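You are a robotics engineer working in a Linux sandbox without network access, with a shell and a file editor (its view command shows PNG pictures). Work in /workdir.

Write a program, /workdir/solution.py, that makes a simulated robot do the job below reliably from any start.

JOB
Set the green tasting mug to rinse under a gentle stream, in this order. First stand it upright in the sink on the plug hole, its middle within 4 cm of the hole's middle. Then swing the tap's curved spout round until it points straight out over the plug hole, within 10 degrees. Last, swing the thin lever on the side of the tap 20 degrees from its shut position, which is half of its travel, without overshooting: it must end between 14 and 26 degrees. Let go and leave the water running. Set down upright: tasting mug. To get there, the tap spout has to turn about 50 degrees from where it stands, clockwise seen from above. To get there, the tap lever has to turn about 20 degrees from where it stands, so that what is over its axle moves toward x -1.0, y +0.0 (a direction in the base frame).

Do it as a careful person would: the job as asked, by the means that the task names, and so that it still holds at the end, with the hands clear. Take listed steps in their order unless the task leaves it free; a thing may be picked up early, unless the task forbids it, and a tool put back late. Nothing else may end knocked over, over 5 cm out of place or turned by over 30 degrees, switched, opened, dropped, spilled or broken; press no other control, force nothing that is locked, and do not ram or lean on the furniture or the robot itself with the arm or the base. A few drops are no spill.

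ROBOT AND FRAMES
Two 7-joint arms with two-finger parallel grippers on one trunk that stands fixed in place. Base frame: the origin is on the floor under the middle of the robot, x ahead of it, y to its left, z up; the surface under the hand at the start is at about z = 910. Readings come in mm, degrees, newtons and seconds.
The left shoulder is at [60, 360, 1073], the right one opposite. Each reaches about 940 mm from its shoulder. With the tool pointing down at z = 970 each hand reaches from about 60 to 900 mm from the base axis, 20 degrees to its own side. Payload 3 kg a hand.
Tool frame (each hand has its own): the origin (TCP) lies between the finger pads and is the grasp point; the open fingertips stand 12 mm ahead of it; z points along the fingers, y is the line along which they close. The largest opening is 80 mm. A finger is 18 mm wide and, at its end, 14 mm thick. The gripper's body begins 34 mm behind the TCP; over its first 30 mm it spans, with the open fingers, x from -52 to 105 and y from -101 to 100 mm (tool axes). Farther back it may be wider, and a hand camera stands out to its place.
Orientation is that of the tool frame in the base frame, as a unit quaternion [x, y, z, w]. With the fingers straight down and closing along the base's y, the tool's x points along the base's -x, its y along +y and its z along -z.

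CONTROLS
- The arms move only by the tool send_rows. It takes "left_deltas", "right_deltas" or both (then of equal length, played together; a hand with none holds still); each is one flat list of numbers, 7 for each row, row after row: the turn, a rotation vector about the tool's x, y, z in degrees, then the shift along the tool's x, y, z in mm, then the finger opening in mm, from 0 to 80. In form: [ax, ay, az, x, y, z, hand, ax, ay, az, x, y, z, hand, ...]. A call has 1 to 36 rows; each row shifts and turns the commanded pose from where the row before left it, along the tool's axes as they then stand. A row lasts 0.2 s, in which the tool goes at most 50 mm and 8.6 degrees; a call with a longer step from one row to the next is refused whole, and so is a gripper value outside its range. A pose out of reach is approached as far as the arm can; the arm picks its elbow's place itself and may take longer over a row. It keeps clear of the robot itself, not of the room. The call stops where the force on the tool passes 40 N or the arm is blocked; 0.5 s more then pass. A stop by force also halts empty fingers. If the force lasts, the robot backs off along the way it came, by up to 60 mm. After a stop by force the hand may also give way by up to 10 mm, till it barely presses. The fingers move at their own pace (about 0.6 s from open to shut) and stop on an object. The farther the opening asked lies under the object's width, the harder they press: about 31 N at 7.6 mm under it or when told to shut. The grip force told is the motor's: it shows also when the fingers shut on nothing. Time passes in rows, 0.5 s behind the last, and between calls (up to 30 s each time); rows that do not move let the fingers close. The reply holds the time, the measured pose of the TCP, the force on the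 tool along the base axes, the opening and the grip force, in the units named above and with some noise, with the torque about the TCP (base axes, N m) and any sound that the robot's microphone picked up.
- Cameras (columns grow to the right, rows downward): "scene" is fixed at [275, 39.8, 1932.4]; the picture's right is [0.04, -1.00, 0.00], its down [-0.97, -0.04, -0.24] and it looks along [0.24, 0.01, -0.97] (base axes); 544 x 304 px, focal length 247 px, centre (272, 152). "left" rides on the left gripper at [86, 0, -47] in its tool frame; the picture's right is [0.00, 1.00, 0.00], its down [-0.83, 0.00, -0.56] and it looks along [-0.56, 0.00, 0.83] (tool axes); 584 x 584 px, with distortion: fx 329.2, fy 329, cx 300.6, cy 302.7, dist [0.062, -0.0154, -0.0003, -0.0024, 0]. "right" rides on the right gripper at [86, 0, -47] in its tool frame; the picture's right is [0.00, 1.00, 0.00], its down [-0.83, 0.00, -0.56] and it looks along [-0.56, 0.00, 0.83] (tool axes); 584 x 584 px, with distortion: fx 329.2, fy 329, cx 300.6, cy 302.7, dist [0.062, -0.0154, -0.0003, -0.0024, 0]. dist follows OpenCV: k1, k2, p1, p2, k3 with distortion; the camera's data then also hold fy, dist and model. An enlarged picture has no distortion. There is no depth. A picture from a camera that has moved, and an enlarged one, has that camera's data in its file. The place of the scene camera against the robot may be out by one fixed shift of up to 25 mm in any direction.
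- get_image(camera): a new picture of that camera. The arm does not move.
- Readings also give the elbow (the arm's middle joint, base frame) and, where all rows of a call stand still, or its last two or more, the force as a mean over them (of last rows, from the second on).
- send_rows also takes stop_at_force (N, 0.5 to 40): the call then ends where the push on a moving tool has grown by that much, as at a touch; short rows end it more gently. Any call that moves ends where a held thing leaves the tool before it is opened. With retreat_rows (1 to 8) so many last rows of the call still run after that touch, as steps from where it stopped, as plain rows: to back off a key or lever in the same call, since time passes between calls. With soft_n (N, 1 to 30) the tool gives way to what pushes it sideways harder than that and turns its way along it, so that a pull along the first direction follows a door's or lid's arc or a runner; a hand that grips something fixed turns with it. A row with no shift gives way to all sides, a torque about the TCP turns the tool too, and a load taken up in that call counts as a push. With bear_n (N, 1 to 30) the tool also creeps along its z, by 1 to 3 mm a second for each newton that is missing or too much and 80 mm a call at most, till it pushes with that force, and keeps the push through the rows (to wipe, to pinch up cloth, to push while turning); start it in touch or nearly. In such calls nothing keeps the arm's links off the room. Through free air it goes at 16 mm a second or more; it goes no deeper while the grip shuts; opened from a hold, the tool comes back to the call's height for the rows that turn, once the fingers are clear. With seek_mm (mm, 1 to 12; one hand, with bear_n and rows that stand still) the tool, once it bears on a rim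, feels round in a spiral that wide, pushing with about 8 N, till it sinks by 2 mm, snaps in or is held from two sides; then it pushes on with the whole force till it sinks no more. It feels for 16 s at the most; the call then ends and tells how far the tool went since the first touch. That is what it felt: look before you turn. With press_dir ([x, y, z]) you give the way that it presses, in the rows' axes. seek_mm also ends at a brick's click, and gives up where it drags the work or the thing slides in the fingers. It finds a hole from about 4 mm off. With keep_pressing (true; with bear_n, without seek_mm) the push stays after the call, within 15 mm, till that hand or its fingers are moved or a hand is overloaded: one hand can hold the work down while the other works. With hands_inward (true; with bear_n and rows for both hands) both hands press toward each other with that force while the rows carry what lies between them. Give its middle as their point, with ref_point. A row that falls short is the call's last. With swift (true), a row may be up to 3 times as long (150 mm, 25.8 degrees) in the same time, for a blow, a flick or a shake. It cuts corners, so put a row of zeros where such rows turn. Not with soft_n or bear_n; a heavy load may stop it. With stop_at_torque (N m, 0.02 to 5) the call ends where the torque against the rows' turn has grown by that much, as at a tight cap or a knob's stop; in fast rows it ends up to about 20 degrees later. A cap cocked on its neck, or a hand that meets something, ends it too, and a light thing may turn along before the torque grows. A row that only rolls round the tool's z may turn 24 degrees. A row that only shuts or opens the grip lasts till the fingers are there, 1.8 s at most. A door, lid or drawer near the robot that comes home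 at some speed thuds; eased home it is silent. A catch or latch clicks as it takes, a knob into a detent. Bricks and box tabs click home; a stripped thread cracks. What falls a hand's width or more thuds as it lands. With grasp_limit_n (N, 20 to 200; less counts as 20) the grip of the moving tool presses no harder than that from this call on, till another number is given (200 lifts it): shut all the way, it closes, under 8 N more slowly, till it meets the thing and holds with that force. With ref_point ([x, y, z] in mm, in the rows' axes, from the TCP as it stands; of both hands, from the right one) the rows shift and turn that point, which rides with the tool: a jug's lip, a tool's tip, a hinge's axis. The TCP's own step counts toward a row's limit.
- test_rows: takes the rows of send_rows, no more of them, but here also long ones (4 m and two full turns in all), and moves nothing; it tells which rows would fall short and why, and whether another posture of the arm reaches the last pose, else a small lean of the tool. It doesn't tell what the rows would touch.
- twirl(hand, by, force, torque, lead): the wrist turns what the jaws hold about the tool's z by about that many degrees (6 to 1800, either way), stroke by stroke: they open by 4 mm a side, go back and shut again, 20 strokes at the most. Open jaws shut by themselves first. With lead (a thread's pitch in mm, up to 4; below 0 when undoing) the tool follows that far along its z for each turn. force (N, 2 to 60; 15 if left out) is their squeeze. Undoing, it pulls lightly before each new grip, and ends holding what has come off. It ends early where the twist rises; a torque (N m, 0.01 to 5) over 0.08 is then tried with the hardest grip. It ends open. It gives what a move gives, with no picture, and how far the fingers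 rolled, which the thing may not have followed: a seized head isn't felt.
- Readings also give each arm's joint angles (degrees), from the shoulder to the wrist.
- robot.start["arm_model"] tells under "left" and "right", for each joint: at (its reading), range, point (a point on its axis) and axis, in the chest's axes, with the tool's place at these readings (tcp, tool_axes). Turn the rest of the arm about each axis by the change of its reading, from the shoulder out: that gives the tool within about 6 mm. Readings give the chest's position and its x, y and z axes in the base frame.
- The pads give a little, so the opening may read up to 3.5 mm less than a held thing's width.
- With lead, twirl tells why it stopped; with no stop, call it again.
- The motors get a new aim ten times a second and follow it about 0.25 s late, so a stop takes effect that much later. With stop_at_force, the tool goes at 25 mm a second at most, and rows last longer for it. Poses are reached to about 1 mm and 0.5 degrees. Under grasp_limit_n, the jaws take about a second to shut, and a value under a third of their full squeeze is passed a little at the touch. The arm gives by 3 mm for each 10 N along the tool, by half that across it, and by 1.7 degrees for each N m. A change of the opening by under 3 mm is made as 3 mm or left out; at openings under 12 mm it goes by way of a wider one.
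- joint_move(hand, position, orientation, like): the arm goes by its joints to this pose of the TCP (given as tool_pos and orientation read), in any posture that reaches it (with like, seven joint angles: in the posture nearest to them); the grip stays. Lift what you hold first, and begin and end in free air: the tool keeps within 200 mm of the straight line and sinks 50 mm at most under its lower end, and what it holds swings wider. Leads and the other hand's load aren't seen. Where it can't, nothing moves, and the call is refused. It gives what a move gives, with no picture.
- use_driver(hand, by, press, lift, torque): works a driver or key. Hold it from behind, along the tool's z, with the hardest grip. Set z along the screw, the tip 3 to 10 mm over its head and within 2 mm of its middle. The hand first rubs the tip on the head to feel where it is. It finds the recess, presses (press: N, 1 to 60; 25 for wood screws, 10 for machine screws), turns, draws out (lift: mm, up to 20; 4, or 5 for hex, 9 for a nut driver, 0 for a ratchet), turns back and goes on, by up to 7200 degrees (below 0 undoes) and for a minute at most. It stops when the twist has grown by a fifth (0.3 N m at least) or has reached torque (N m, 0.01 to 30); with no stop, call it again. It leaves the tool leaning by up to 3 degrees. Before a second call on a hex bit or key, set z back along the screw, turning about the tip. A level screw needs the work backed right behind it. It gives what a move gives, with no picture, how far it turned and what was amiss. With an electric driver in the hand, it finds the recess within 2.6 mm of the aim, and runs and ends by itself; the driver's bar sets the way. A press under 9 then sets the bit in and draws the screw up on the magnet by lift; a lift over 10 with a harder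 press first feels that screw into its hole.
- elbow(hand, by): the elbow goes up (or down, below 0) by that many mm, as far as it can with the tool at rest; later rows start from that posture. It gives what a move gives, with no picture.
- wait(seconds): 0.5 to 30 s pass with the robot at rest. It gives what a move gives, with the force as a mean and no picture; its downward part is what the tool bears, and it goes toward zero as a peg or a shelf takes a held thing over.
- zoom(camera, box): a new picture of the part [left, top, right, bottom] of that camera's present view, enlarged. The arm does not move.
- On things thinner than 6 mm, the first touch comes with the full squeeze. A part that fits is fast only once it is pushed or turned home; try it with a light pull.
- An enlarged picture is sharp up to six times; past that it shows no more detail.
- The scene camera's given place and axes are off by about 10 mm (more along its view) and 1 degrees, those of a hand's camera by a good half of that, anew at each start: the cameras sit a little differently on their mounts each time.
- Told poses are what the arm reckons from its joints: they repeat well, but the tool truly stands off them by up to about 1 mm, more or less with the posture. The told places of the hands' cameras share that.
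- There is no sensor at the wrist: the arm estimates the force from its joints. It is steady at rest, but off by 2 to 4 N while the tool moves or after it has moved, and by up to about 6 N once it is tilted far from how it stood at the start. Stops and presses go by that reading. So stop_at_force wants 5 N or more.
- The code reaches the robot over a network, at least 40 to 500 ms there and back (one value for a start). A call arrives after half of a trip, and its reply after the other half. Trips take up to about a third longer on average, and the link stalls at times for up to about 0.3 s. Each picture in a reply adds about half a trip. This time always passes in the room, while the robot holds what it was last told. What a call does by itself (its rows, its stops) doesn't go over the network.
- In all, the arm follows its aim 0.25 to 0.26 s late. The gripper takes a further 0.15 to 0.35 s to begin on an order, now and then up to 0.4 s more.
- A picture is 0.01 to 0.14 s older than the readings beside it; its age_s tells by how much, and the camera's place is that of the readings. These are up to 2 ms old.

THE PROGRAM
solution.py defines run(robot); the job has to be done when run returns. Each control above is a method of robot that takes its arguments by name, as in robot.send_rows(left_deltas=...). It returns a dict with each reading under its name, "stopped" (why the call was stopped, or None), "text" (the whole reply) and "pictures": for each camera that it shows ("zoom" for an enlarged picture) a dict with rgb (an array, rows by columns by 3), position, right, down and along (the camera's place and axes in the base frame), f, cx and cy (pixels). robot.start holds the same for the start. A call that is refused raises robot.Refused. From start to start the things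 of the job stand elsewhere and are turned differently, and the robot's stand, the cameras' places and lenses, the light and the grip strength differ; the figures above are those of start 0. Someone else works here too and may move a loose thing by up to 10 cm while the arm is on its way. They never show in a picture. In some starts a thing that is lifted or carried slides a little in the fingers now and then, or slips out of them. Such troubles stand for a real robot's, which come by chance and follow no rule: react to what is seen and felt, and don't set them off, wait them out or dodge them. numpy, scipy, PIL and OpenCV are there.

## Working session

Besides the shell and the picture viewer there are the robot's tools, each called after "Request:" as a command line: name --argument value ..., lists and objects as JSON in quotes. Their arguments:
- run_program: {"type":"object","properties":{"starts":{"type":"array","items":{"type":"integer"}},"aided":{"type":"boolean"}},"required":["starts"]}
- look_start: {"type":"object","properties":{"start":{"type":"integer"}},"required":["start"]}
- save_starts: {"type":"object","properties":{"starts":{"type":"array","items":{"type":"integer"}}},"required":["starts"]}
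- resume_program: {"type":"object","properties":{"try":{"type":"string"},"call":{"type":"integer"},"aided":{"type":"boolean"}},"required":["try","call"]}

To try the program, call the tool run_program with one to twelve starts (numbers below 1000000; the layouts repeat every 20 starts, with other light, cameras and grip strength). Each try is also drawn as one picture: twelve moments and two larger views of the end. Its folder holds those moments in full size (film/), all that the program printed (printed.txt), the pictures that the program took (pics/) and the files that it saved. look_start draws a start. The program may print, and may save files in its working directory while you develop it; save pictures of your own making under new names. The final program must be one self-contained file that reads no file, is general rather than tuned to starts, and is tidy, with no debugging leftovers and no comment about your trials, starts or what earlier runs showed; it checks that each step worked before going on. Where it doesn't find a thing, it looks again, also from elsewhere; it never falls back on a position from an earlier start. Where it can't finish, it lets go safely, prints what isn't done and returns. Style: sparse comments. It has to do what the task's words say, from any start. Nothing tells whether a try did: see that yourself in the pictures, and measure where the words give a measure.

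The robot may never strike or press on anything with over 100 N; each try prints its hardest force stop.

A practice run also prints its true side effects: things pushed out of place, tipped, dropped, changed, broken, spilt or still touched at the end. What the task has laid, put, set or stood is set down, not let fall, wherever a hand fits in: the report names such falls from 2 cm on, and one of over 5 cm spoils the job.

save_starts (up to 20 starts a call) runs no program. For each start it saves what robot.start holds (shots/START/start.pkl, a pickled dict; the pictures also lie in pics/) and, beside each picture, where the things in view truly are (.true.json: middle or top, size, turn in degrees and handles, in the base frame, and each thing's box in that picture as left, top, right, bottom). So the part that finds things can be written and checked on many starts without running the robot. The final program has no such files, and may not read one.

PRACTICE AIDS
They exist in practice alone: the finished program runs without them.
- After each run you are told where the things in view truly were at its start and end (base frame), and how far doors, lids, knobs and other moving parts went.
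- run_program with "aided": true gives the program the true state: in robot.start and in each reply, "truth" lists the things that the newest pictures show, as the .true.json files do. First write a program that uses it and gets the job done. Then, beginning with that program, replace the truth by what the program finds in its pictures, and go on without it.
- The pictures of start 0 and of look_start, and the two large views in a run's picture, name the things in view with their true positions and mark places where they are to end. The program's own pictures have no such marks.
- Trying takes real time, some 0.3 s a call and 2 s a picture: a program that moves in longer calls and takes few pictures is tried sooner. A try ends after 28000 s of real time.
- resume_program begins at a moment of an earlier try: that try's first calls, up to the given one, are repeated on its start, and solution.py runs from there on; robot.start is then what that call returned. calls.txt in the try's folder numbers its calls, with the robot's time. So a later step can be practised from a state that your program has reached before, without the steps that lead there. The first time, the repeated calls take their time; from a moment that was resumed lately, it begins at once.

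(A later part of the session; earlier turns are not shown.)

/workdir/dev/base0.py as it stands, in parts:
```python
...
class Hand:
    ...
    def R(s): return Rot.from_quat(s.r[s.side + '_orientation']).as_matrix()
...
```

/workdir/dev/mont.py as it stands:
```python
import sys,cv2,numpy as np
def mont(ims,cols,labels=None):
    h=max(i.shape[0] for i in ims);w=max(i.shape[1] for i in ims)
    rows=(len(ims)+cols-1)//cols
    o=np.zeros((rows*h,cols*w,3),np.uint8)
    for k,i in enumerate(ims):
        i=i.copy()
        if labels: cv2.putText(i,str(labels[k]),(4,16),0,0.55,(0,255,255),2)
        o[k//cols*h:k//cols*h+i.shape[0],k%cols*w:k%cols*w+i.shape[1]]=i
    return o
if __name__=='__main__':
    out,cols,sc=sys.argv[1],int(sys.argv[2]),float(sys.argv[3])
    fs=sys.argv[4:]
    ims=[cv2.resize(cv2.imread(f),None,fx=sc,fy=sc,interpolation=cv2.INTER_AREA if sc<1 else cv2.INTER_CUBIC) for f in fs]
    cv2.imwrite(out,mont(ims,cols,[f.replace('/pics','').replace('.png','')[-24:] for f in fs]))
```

View /workdir/dev/a.png

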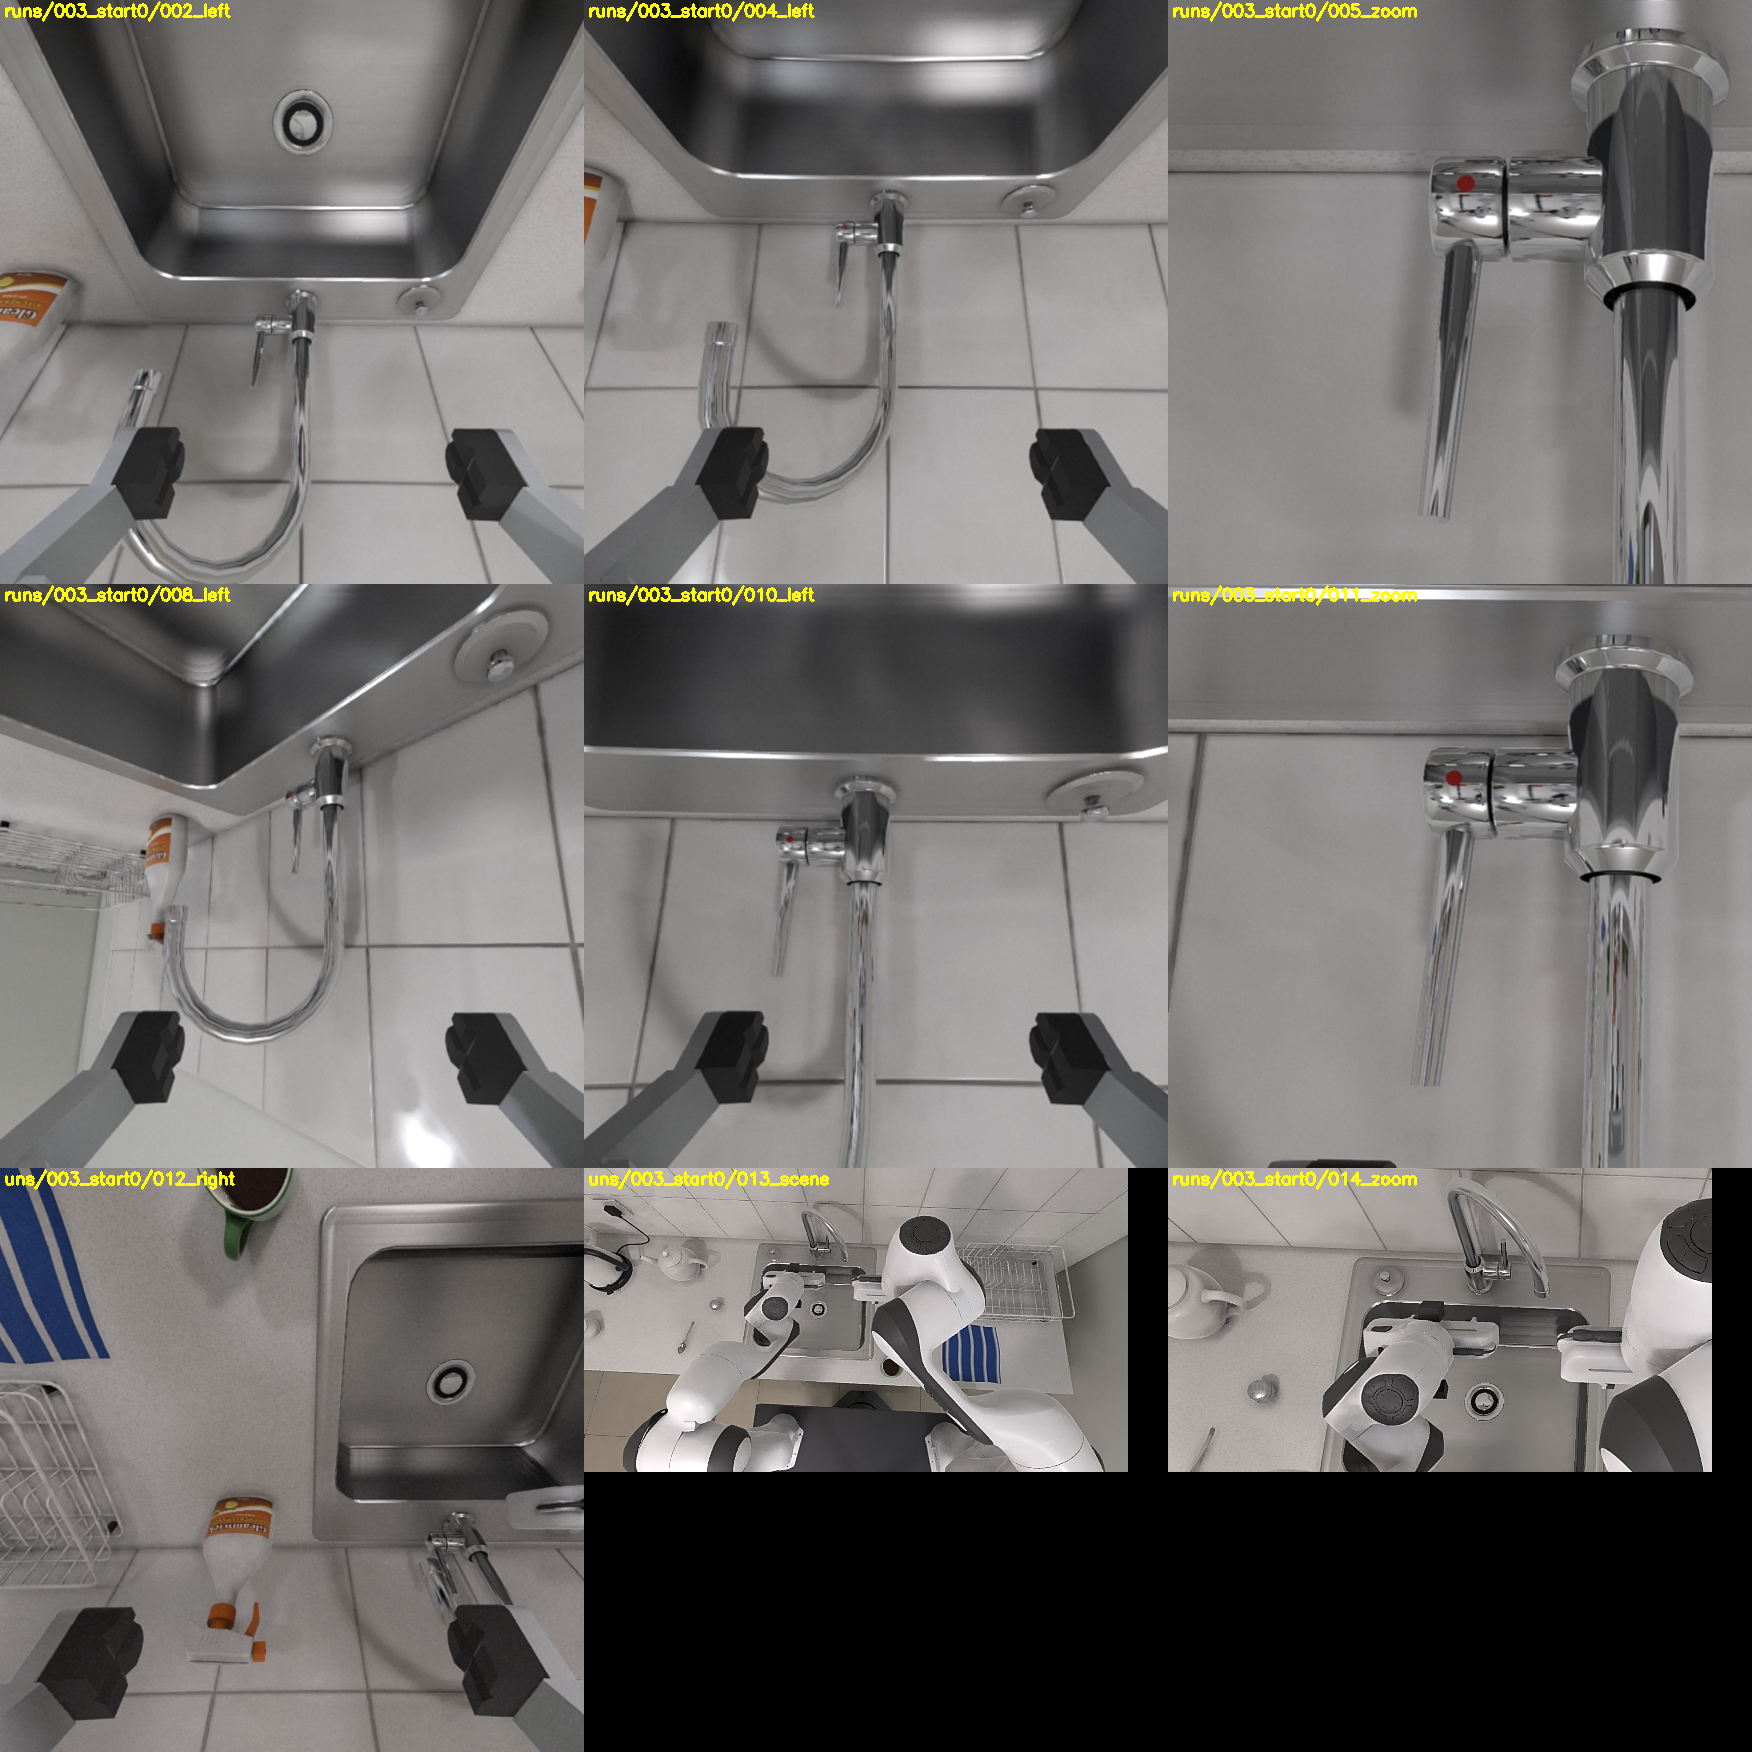

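View /workdir/dev/b.png

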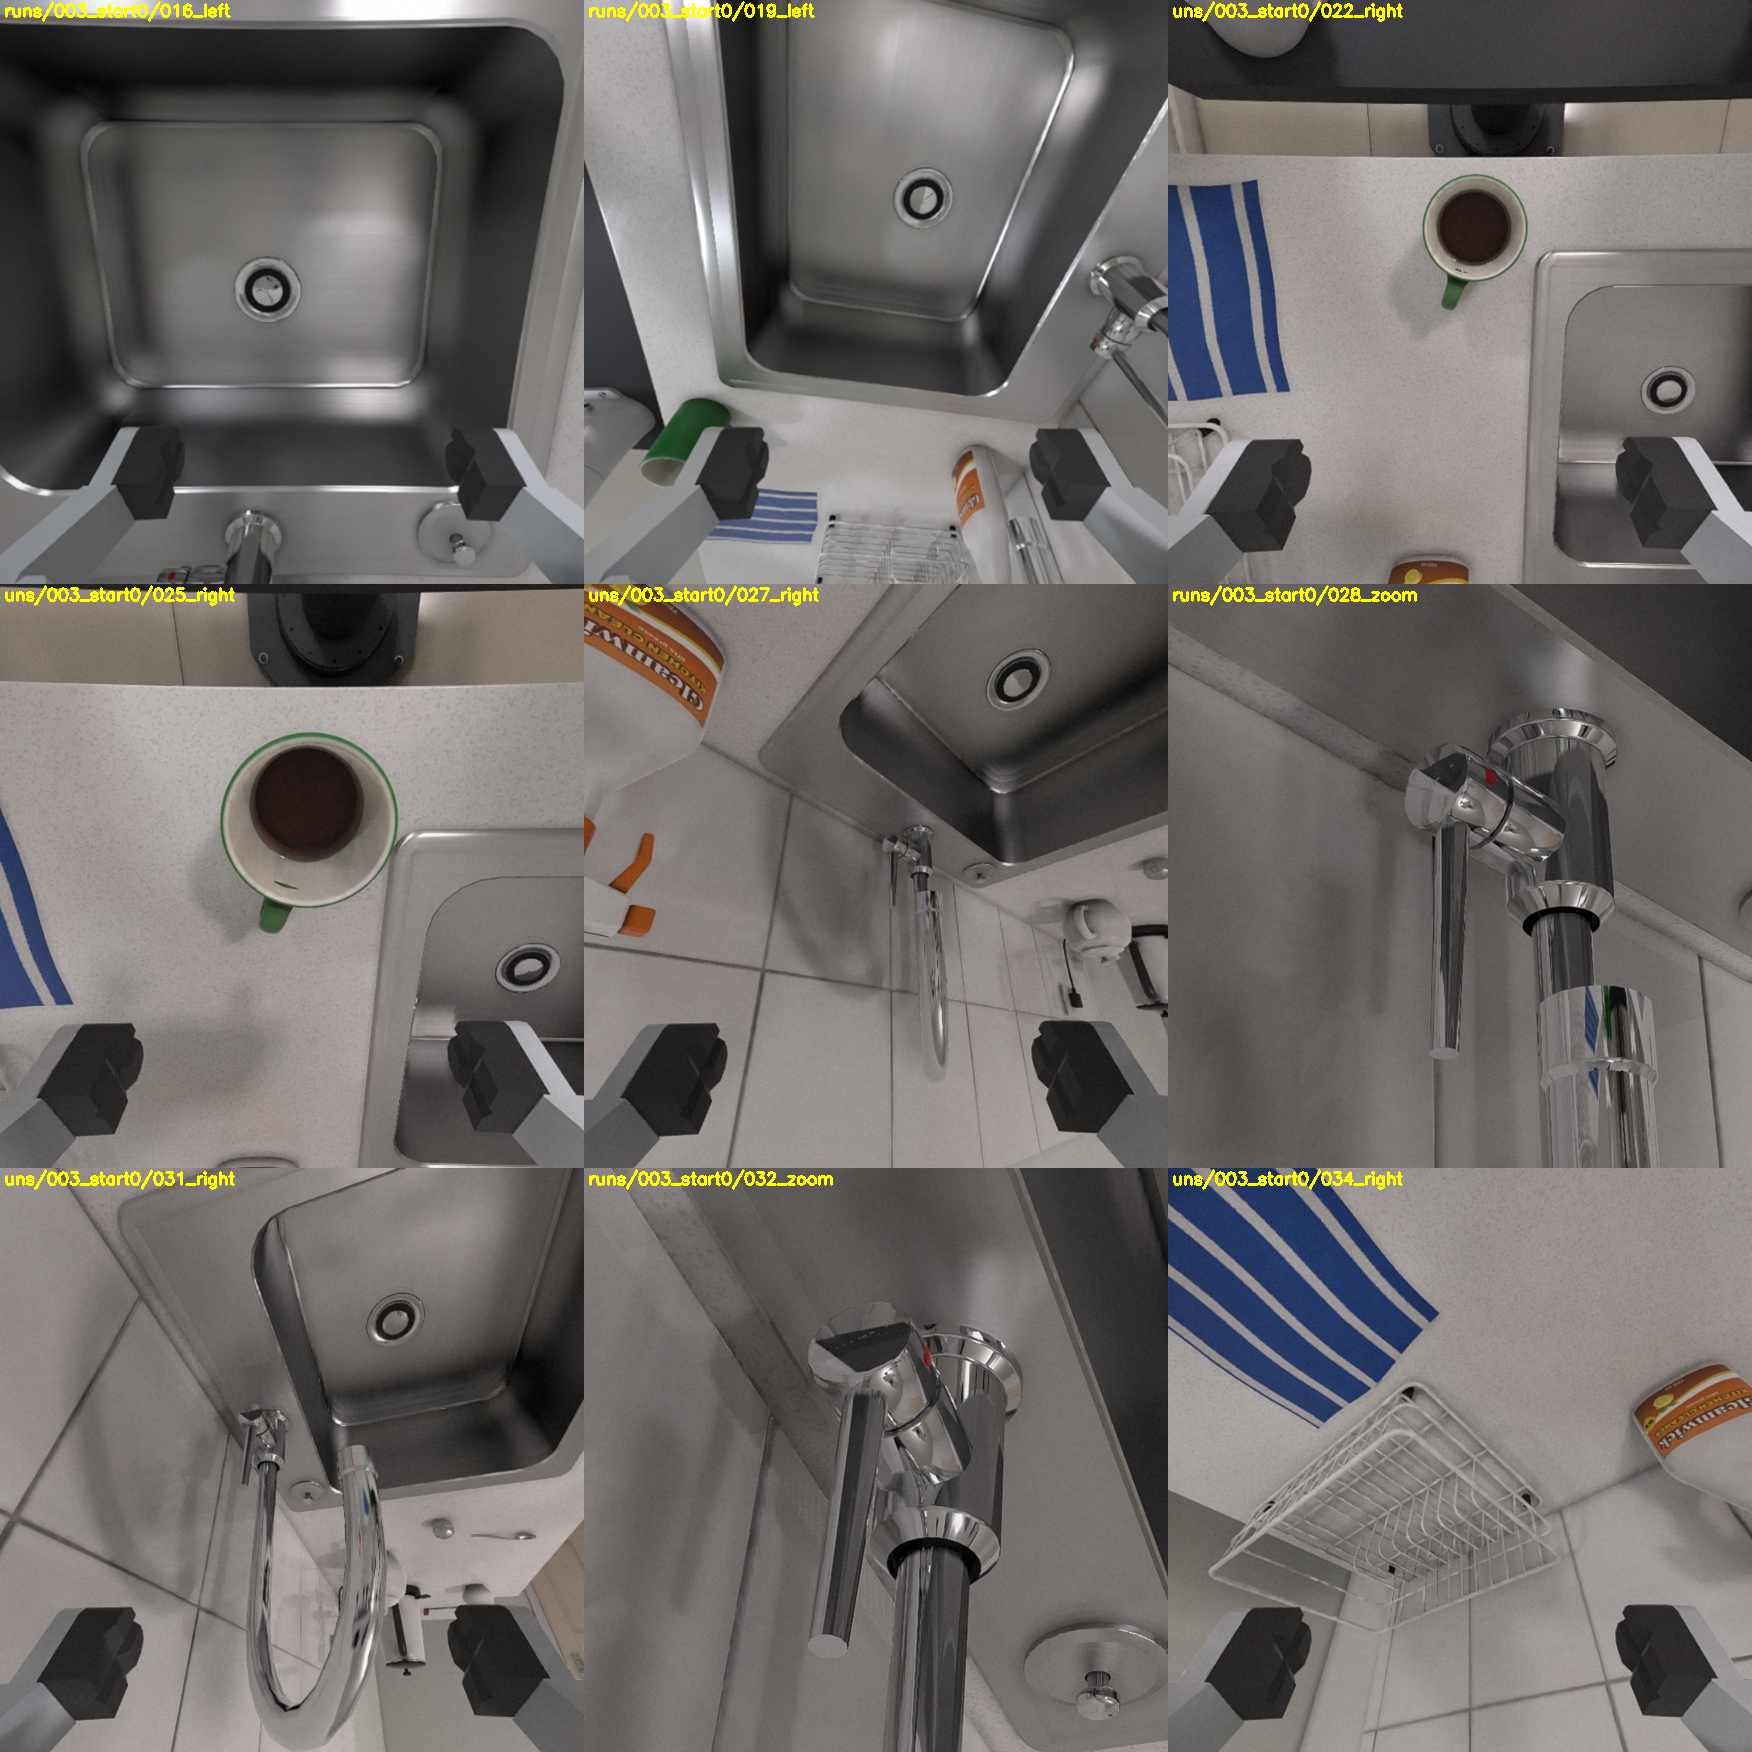

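```bash
cd /workdir && cat > dev/crop.py <<'E'
import cv2,numpy as np
def crop(f,x0,y0,x1,y1,s,g=1.0,step=10):
    im=cv2.imread(f) if isinstance(f,str) else f
    im=cv2.resize(im[y0:y1,x0:x1],None,fx=s,fy=s,interpolation=cv2.INTER_CUBIC)
    im=(255*(im/255.)**g).astype(np.uint8)
    for x in range((x0//step+1)*step,x1,step):
        u=int((x-x0+.5)*s);cv2.line(im,(u,0),(u,8),(0,255,255));cv2.putText(im,str(x),(u-12,20),0,.38,(0,255,255))
        for y in range((y0//step+1)*step,y1,step): cv2.circle(im,(u,int((y-y0+.5)*s)),1,(0,255,255),-1)
    for y in range((y0//step+1)*step,y1,step):
        v=int((y-y0+.5)*s);cv2.putText(im,str(y),(0,v+4),0,.38,(0,255,255))
    return im
E
python3 - <<'E'
import sys;sys.path.insert(0,'dev')
from crop import *;from mont import mont
f='runs/003_start0/pics/010_left.png';g='runs/003_start0/pics/034_right.png'
cv2.imwrite('dev/a.png',mont([crop(f,90,415,210,535,5,.7),crop(f,430,415,550,535,5,.7),crop(g,30,430,150,560,5,.7),crop(g,435,430,555,560,5,.7)],2))
E
```

```text
(no output)
```

View /workdir/dev/a.png

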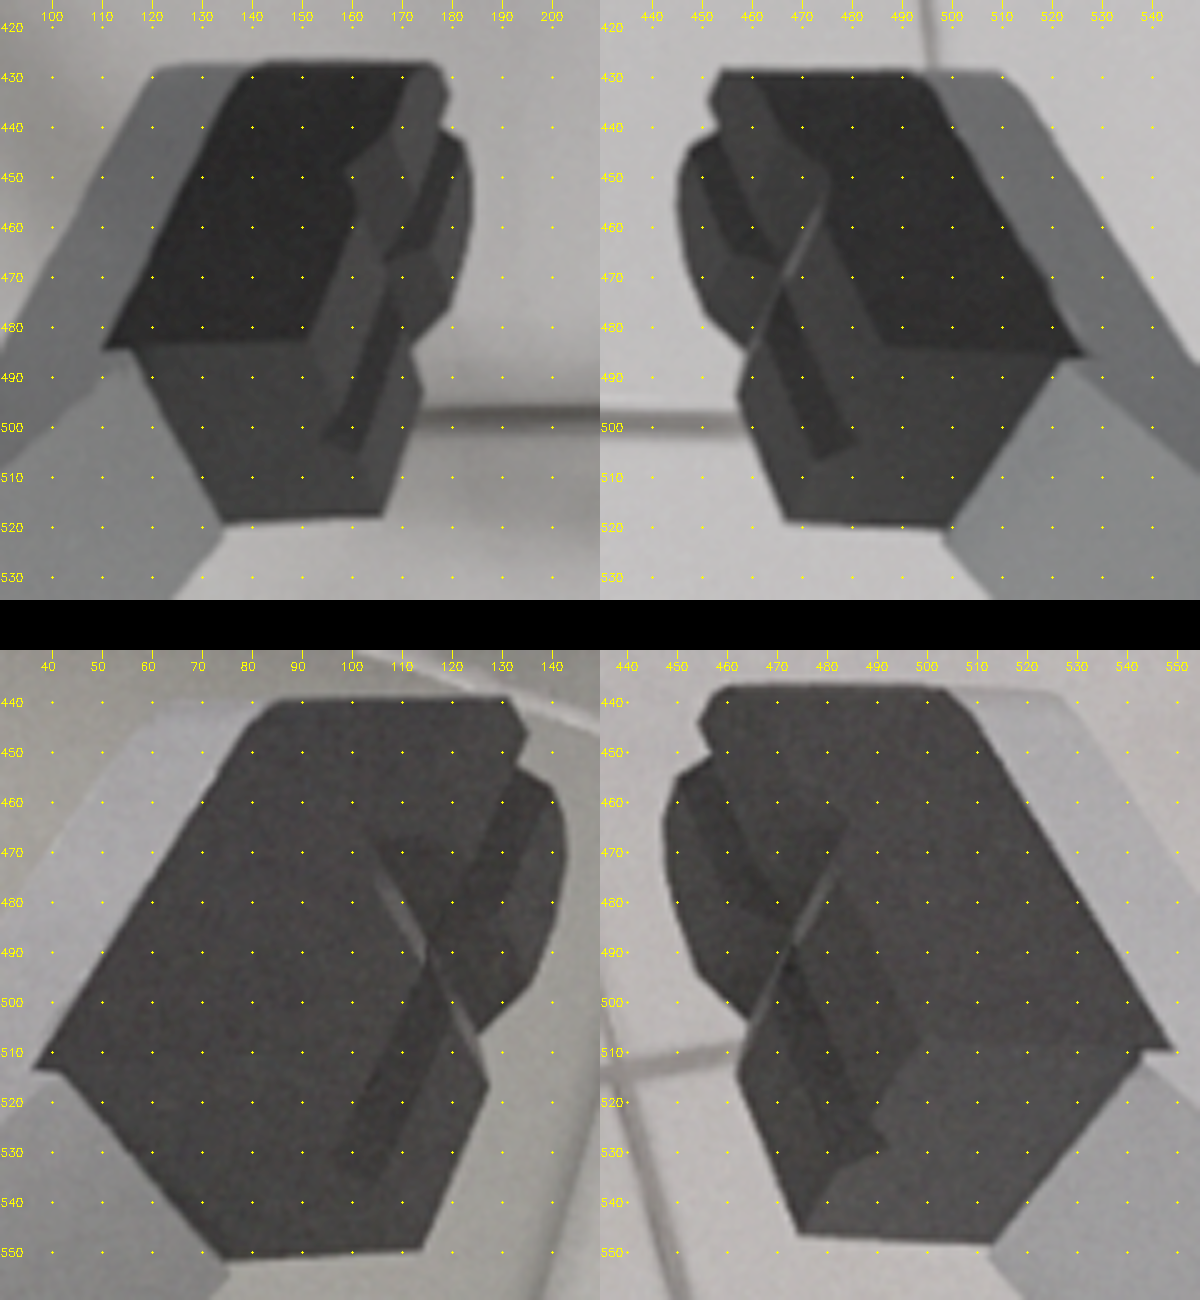

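```bash
cd /workdir/dev && cat > vis0.py <<'E'
from base0 import *
from scipy.ndimage import map_coordinates
from scipy.optimize import least_squares
np.set_printoptions(precision=2,suppress=True,linewidth=200)
class View:
    def __init__(s,pic,side,name=''):
        s.side=side;s.name=name;s.rgb=pic['rgb'];s.p=np.array(pic['position'],float)
        s.A=Rot.from_matrix(np.stack([pic['right'],pic['down'],pic['along']],1)).as_matrix()
        s.f=np.array([pic['f'],pic.get('fy',pic['f'])]);s.c=np.array([pic['cx'],pic['cy']])-OFF
        s.dist=np.array(pic.get('dist',np.zeros(5)),float)
        s.log=np.log(cv2.GaussianBlur(s.rgb.astype(np.float32).mean(2),(0,0),.8)+30)
        s.grey=cv2.GaussianBlur(s.rgb.astype(np.float32).mean(2),(0,0),.8)
        s.corr=np.zeros(6)
    def pose(s,corr=None):
        c=s.corr if corr is None else corr
        return s.p+s.A@c[:3],s.A@Rot.from_rotvec(c[3:],degrees=True).as_matrix()
    def lens(s,d):
        x,y=d[...,0]/d[...,2],d[...,1]/d[...,2];r2=np.minimum(x*x+y*y,2.5);k1,k2,p1,p2,k3=s.dist
        k=1+r2*(k1+r2*(k2+r2*k3))
        uv=np.stack([x*k+2*p1*x*y+p2*(r2+2*x*x),y*k+p1*(r2+2*y*y)+2*p2*x*y],-1)*s.f+s.c
        return np.where(d[...,2:]>5,uv,-1e4)
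    def project(s,P,corr=None):
        p,A=s.pose(corr);return s.lens((np.asarray(P)-p)@A)
    def ray(s,uv):
        p,A=s.pose();K=np.array([[s.f[0],0,s.c[0]],[0,s.f[1],s.c[1]],[0,0,1]])
        n=cv2.undistortPoints(np.array(uv,float).reshape(-1,1,2),K,s.dist)[0,0]
        d=A@[*n,1];return p,d/np.linalg.norm(d)
OFF=0.5
def samp(im,uv): return map_coordinates(im,[uv[...,1],uv[...,0]],order=1,cval=np.nan)
def search(im,uv,n,w):
    t=np.arange(-w,w+.01,.25);P=uv[:,None]+t[None,:,None]*n[:,None]
    g=samp(im,P+n[:,None])-samp(im,P-n[:,None]);ok=np.isfinite(g).all(1);g=np.nan_to_num(g)
    k=g.argmax(1);return uv+t[k,None]*n,np.where(ok&(k>0)&(k<len(t)-1),g.max(1),0)
def tri(rays):
    M=sum(np.eye(3)-np.outer(d,d) for p,d in rays);b=sum((np.eye(3)-np.outer(d,d))@p for p,d in rays)
    x=np.linalg.solve(M,b);return x,np.array([np.linalg.norm(np.cross(x-p,d)) for p,d in rays])
def load(run):
    L=pickle.load(open(f'/workdir/runs/{run}/log.pkl','rb'));V={}
    for n,c,r in L:
        if c is None:
            for h in('left','right','scene'): V[h]=View(r['pictures'][h],h,h)
        else: V[n]=View(list(r['pictures'].values())[0],c,n)
    return L,V
def reddot(v,P,rad=12):
    uv=v.project(P);s=v.f[0]/np.linalg.norm(P-v.p)
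    f=v.rgb.astype(np.float32);red=cv2.GaussianBlur(f[...,0]-(f[...,1]+f[...,2])/2,(0,0),.7)
    yy,xx=np.mgrid[:red.shape[0],:red.shape[1]];m=(xx-uv[0])**2+(yy-uv[1])**2<(rad*s)**2
    if not m.any() or red[m].max()<25: return None
    w=np.clip(red-red[m].max()*.5,0,None)*m
    return np.array([(w*xx).sum(),(w*yy).sum()])/w.sum()
E
cat > c1.py <<'E'
from vis0 import *
import re
L,V=load('003_start0')
for l in open('../runs/003_start0/printed.txt'):
    m=re.match(r'(left|right) t \S+ (\[.*?\]) (\[.*?\])',l)
    if m:
        p=np.array(eval(m[2]));R=Rot.from_quat(eval(m[3])).as_matrix()
        for v in V.values():
            if v.side==m[1] and np.linalg.norm(R.T@(v.p-p)-[86,0,-47])<8: print(v.name,R.T@(v.p-p),Rot.from_matrix(R.T@v.A).as_euler('xyz',degrees=True))
for v in V.values():
    if v.side!='scene': print(v.name,reddot(v,np.array([812,195,962.]),20),v.project(np.array([812,195,962.])))
for a in('L1','L3','R2'):
    d=[V[k].ray(reddot(V[k],np.array([812,195,962.]),20))[1] for k in(a,a+'z')]
    print(a,V[a].A.T@(d[0]-d[1])*329)
from crop import *;from mont import mont
def top(v,z,x0,x1,y0,y1,s):
    xx,yy=np.meshgrid(np.arange(x0,x1,s),np.arange(y0,y1,s));uv=v.project(np.stack([xx,yy,xx*0+z],-1)).astype(np.float32)
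    return cv2.remap(v.rgb[...,::-1],uv[...,0],uv[...,1],cv2.INTER_CUBIC)
cv2.imwrite('a.png',mont([crop(top(V['L4'],740,570,670,200,300,1),0,0,100,100,6),crop(top(V['left'],912,320,920,-50,550,1),0,0,600,600,1,step=50)],2))
E
python3 c1.py
```

```text
L0 [ 84.76   0.03 -47.34] [-34.24  -0.03  89.93]
L1 [ 84.84   0.48 -47.07] [-34.15   0.04  89.97]
L1z [ 84.7    0.58 -47.08] [-34.12   0.05  89.98]
L2 [ 85.49   0.66 -47.32] [-34.17   0.01  89.84]
L3 [ 84.69   0.4  -46.83] [-34.18  -0.1   89.98]
L3z [ 84.82   0.9  -46.83] [-34.16  -0.15  89.97]
L4 [ 85.05   0.35 -47.86] [-34.25  -0.09  89.95]
L5 [ 85.95   1.08 -47.73] [-34.18  -0.04  89.91]
R0 [ 86.05  -0.12 -47.84] [-34.26  -0.03  89.89]
R1 [ 85.98   0.37 -46.9 ] [-34.25  -0.11  89.97]
R2 [ 85.76   0.2  -47.48] [-34.2    0.07  89.91]
R2z [ 85.54   0.2  -47.58] [-34.22   0.03  89.96]
R3 [ 85.77   0.3  -47.53] [-34.15   0.04  89.95]
R3z [ 85.66   0.39 -47.92] [-34.2   -0.    89.96]
R4 [ 85.81  -0.63 -47.89] [-34.25  -0.05  89.79]
left None [237.17 347.95]
right [437.4  366.82] [435.12 363.37]
L0 [263.1  317.63] [261.78 313.2 ]
L1 [260.52 226.86] [258.62 221.13]
L1z [297.42 183.57] [290.44 159.78]
L2 [289.82 210.5 ] [287.26 204.2 ]
L3 [205.4  254.93] [202.11 247.31]
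L3z [285.53 193.59] [277.75 176.58]
Rsee None [435.19 363.41]
L4 [171.08 575.75] [169.98 569.88]
L5 [510.97 340.61] [509.   332.36]
R0 None [534.  619.8]
R1 None [550.78 642.1 ]
R2 [318.54 256.43] [319.19 255.24]
R2z [322.19 193.48] [324.78 187.97]
R3 [266.32 248.73] [267.65 247.89]
R3z [342.44 189.14] [349.2  185.66]
R4 None [1022.44   26.05]
L1 [0.26 0.08 0.05]
L3 [ 0.31 -0.15  0.07]
R2 [-0.02  0.03  0.01]
```

View /workdir/dev/a.png

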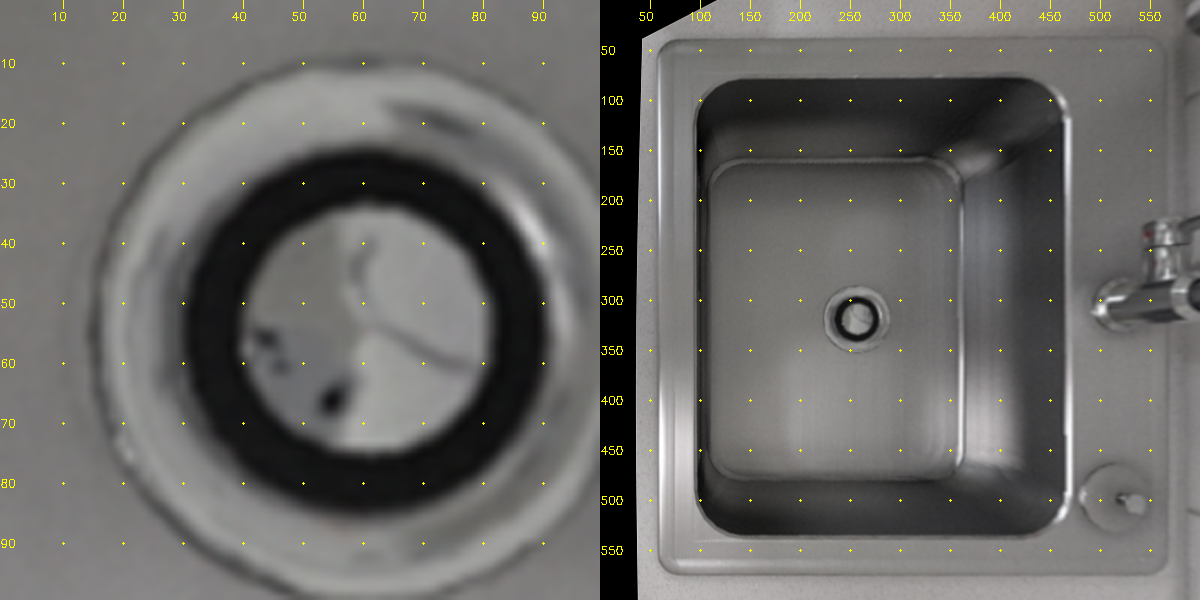

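```bash
cd /workdir/dev && cat > c2.py <<'E'
from vis0 import *
from mont import mont
L,V=load('003_start0')
MP=np.array([85.75,0,-47.65]);MA=Rot.from_euler('xyz',[-34.2,0,90],degrees=True).as_matrix()
print(MA)
clk={'left':([(110,484),(137,431.5),(143,427),(175,427),(174,493),(166,518),(134,519.5),(116,484.5)],[(527,486),(497,432),(491,428.5),(454,428),(457,493),(466.5,519),(498,520.5),(521,486)]),
'right':([(36,513.5),(79,444),(86,439.5),(131,439),(127.5,517),(114,549.5),(74,552),(42,514)],[(549,510),(509,442),(503,437),(459,437),(462,514),(474,546.5),(513,548.5),(543,510)])}
def padproj(v,P,c): return v.lens((P-MP-MA@c[:3])@MA@Rot.from_rotvec(c[3:],degrees=True).as_matrix())
a=np.radians(np.arange(0,360,10));U=np.stack([np.cos(a),np.sin(a),0*a],1)
def find_drain(v,z=740):
    xx,yy=np.meshgrid(np.arange(570,670,2.),np.arange(200,300,2.));C=np.stack([xx,yy,xx*0+z],-1).reshape(-1,1,3)
    s=lambda r:samp(v.log,v.project(C+r*U))
    sc=np.nan_to_num(np.minimum(s(15),s(36))-s(25)).mean(1);k=sc.argmax();return C[k,0],sc[k]
dr={};dots={}
for k,v in V.items():
    if v.side=='scene':continue
    c,s=find_drain(v)
    if s>.4:
        E=[]
        for r,sg in((30,1),(21,-1)):
            uv=v.project(c+r*U);n=(v.project(c+(r+sg)*U)-uv);n/=np.linalg.norm(n,axis=1)[:,None]
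            e,g=search(v.grey,uv,n,3);E.append((e,n,g>5))
        dr[k]=E
    d=reddot(v,np.array([812,195,962.]),20)
    if d is not None: dots[k]=d
print(list(dr),list(dots))
def unpack(x): return {'left':x[:6],'right':x[6:12]},x[12:15],x[15:18],x[18:21],x[21:].reshape(-1,3)
def res(x,show=False):
    C,D,dot,rr,pad=unpack(x);o=[]
    for k,E in dr.items():
        v=V[k]
        for (e,n,g),r,dz in zip(E,rr[:2],(0,rr[2])): o.append(((v.project(D+r*U+[0,0,dz],C[v.side])-e)*n).sum(1)*g*.3)
    for k,d in dots.items(): v=V[k];o.append((v.project(dot,C[v.side])-d)*329/v.f[0])
    for h in clk:
        for sg,p in zip((-1,1),clk[h]): o.append((padproj(V[h],pad*[1,sg,1],C[h])-p).ravel()*.5)
    o.append((D[:2]-[620,250])*1)
    if show: print([round(float(np.abs(a).max()),2) for a in o])
    return np.concatenate(o)
pad=np.array([(9,48,-6),(9,48,10),(9,47,12),(9,40,12),(-9,40,0),(-9,40,-6),(-9,48,-6),(9,47,-6)],float)
x=np.r_[np.zeros(12),620,250,740,812,195,962,30,21,0,pad.ravel()]
s=least_squares(res,x,loss='soft_l1');res(s.x,1)
for a in unpack(s.x):print(a)
print(np.sqrt(np.diag(np.linalg.inv(s.jac.T@s.jac)))[:21]*.4)
pickle.dump(unpack(s.x),open('cal3.pkl','wb'))
E
python3 c2.py
```

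```text
[[ 0.   -0.83 -0.56]
 [ 1.    0.    0.  ]
 [ 0.   -0.56  0.83]]
['left', 'right', 'L0', 'Rsee', 'L4', 'L5', 'R0', 'R1', 'R2', 'R3'] ['right', 'L0', 'L1', 'L1z', 'L2', 'L3', 'L3z', 'L4', 'L5', 'R2', 'R2z', 'R3', 'R3z']
[0.2, 0.18, 0.2, 0.25, 0.31, 0.22, 0.38, 0.22, 0.27, 0.2, 0.27, 0.25, 0.58, 1.05, 0.31, 0.66, 0.66, 0.26, 0.45, 0.18, 0.44, 0.31, 0.3, 0.49, 0.25, 0.13, 0.29, 0.25, 0.05, 0.0, 0.13, 0.21, 0.22, 0.43, 0.37, 0.28, 0.33, 2.94]
{'left': array([-3.66, -3.77, -2.11,  0.37, -0.13, -0.19]), 'right': array([ 1.26, -1.37, 10.1 ,  0.3 , -0.13,  0.25])}
[622.94 250.35 742.28]
[811.33 192.57 962.69]
[30.67 20.24  1.31]
[[ 22.23  41.38 -11.37]
 [ 22.78  41.02   0.15]
 [ 24.05  39.42   0.25]
 [ 16.9   35.11   5.1 ]
 [  7.12  33.81  -5.57]
 [  7.65  33.54 -11.19]
 [  8.68  39.99 -11.77]
 [ 23.2   39.69 -11.91]]
[0.23 0.57 0.33 0.06 0.05 0.05 0.09 0.59 0.55 0.06 0.05 0.04 0.24 0.2  0.77 0.41 0.25 0.49 0.12 0.12 0.43]
```

```bash
cd /workdir/dev && cat >> c2.py <<'E'
print('--- with pad gap fixed')
f0={k:v.f.copy() for k,v in V.items()}
for freef in(0,1):
    def res2(x,show=False):
        for k,v in V.items(): v.f=f0[k]*(1+x[-2 if v.side=='left' else -1]/100)
        pad=unpack(x[:-2])[-1];r=res(x[:-2],show);r[-2:]*=.1
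        return np.r_[r,(pad[3:6,1]-40)*10,x[-2:]*(.01 if freef else 100)]
    s2=least_squares(res2,np.r_[x,0,0]);res2(s2.x,1);print(s2.cost,s2.x[-2:])
    for a in unpack(s2.x[:-2]):print(a)
E
python3 c2.py | sed -n '/---/,$p'
```

```text
--- with pad gap fixed
[0.2, 0.19, 0.21, 0.24, 0.26, 0.2, 0.36, 0.24, 0.24, 0.23, 0.26, 0.27, 0.59, 1.14, 0.32, 0.7, 0.63, 0.3, 0.44, 0.25, 0.35, 0.17, 0.28, 0.47, 0.5, 0.3, 0.3, 0.24, 0.52, 0.06, 0.16, 0.39, 0.4, 0.43, 0.36, 0.3, 0.32, 3.11]
11.060976464703536 [ 0. -0.]
{'left': array([-4.49, -3.28, -2.52,  0.4 , -0.02, -0.21]), 'right': array([ 1.32, -0.51, 11.55,  0.37, -0.07,  0.21])}
[623.11 250.59 742.11]
[810.86 192.61 963.35]
[30.67 20.21  1.26]
[[11.32 47.97 -6.25]
 [12.05 47.5   7.05]
 [13.56 45.63  7.15]
 [ 6.48 40.   11.93]
 [-8.01 40.    1.36]
 [-8.08 40.   -5.03]
 [-4.51 46.42 -6.64]
 [12.43 46.02 -6.86]]
[0.22, 0.2, 0.24, 0.28, 0.29, 0.2, 0.37, 0.26, 0.28, 0.21, 0.22, 0.22, 0.59, 1.01, 0.36, 0.69, 0.64, 0.28, 0.45, 0.2, 0.42, 0.14, 0.24, 0.43, 0.25, 0.26, 0.26, 0.32, 0.3, 0.04, 0.17, 0.38, 0.39, 0.52, 0.37, 0.32, 0.33, 3.34]
10.088088300924257 [-0.36 -0.73]
{'left': array([-4.55, -4.22, -1.12,  0.28, -0.01, -0.22]), 'right': array([ 1.62, -1.33, 13.31,  0.28, -0.21,  0.26])}
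[623.34 250.4  741.99]
[811.5  192.42 962.8 ]
[30.7  20.24  1.24]
[[10.39 48.56 -4.43]
 [11.29 47.98  8.88]
 [12.74 46.14  9.03]
 [ 6.45 40.   13.23]
 [-8.03 40.    2.64]
 [-8.11 40.   -3.72]
 [-5.41 46.89 -4.97]
 [11.47 46.61 -5.03]]
```

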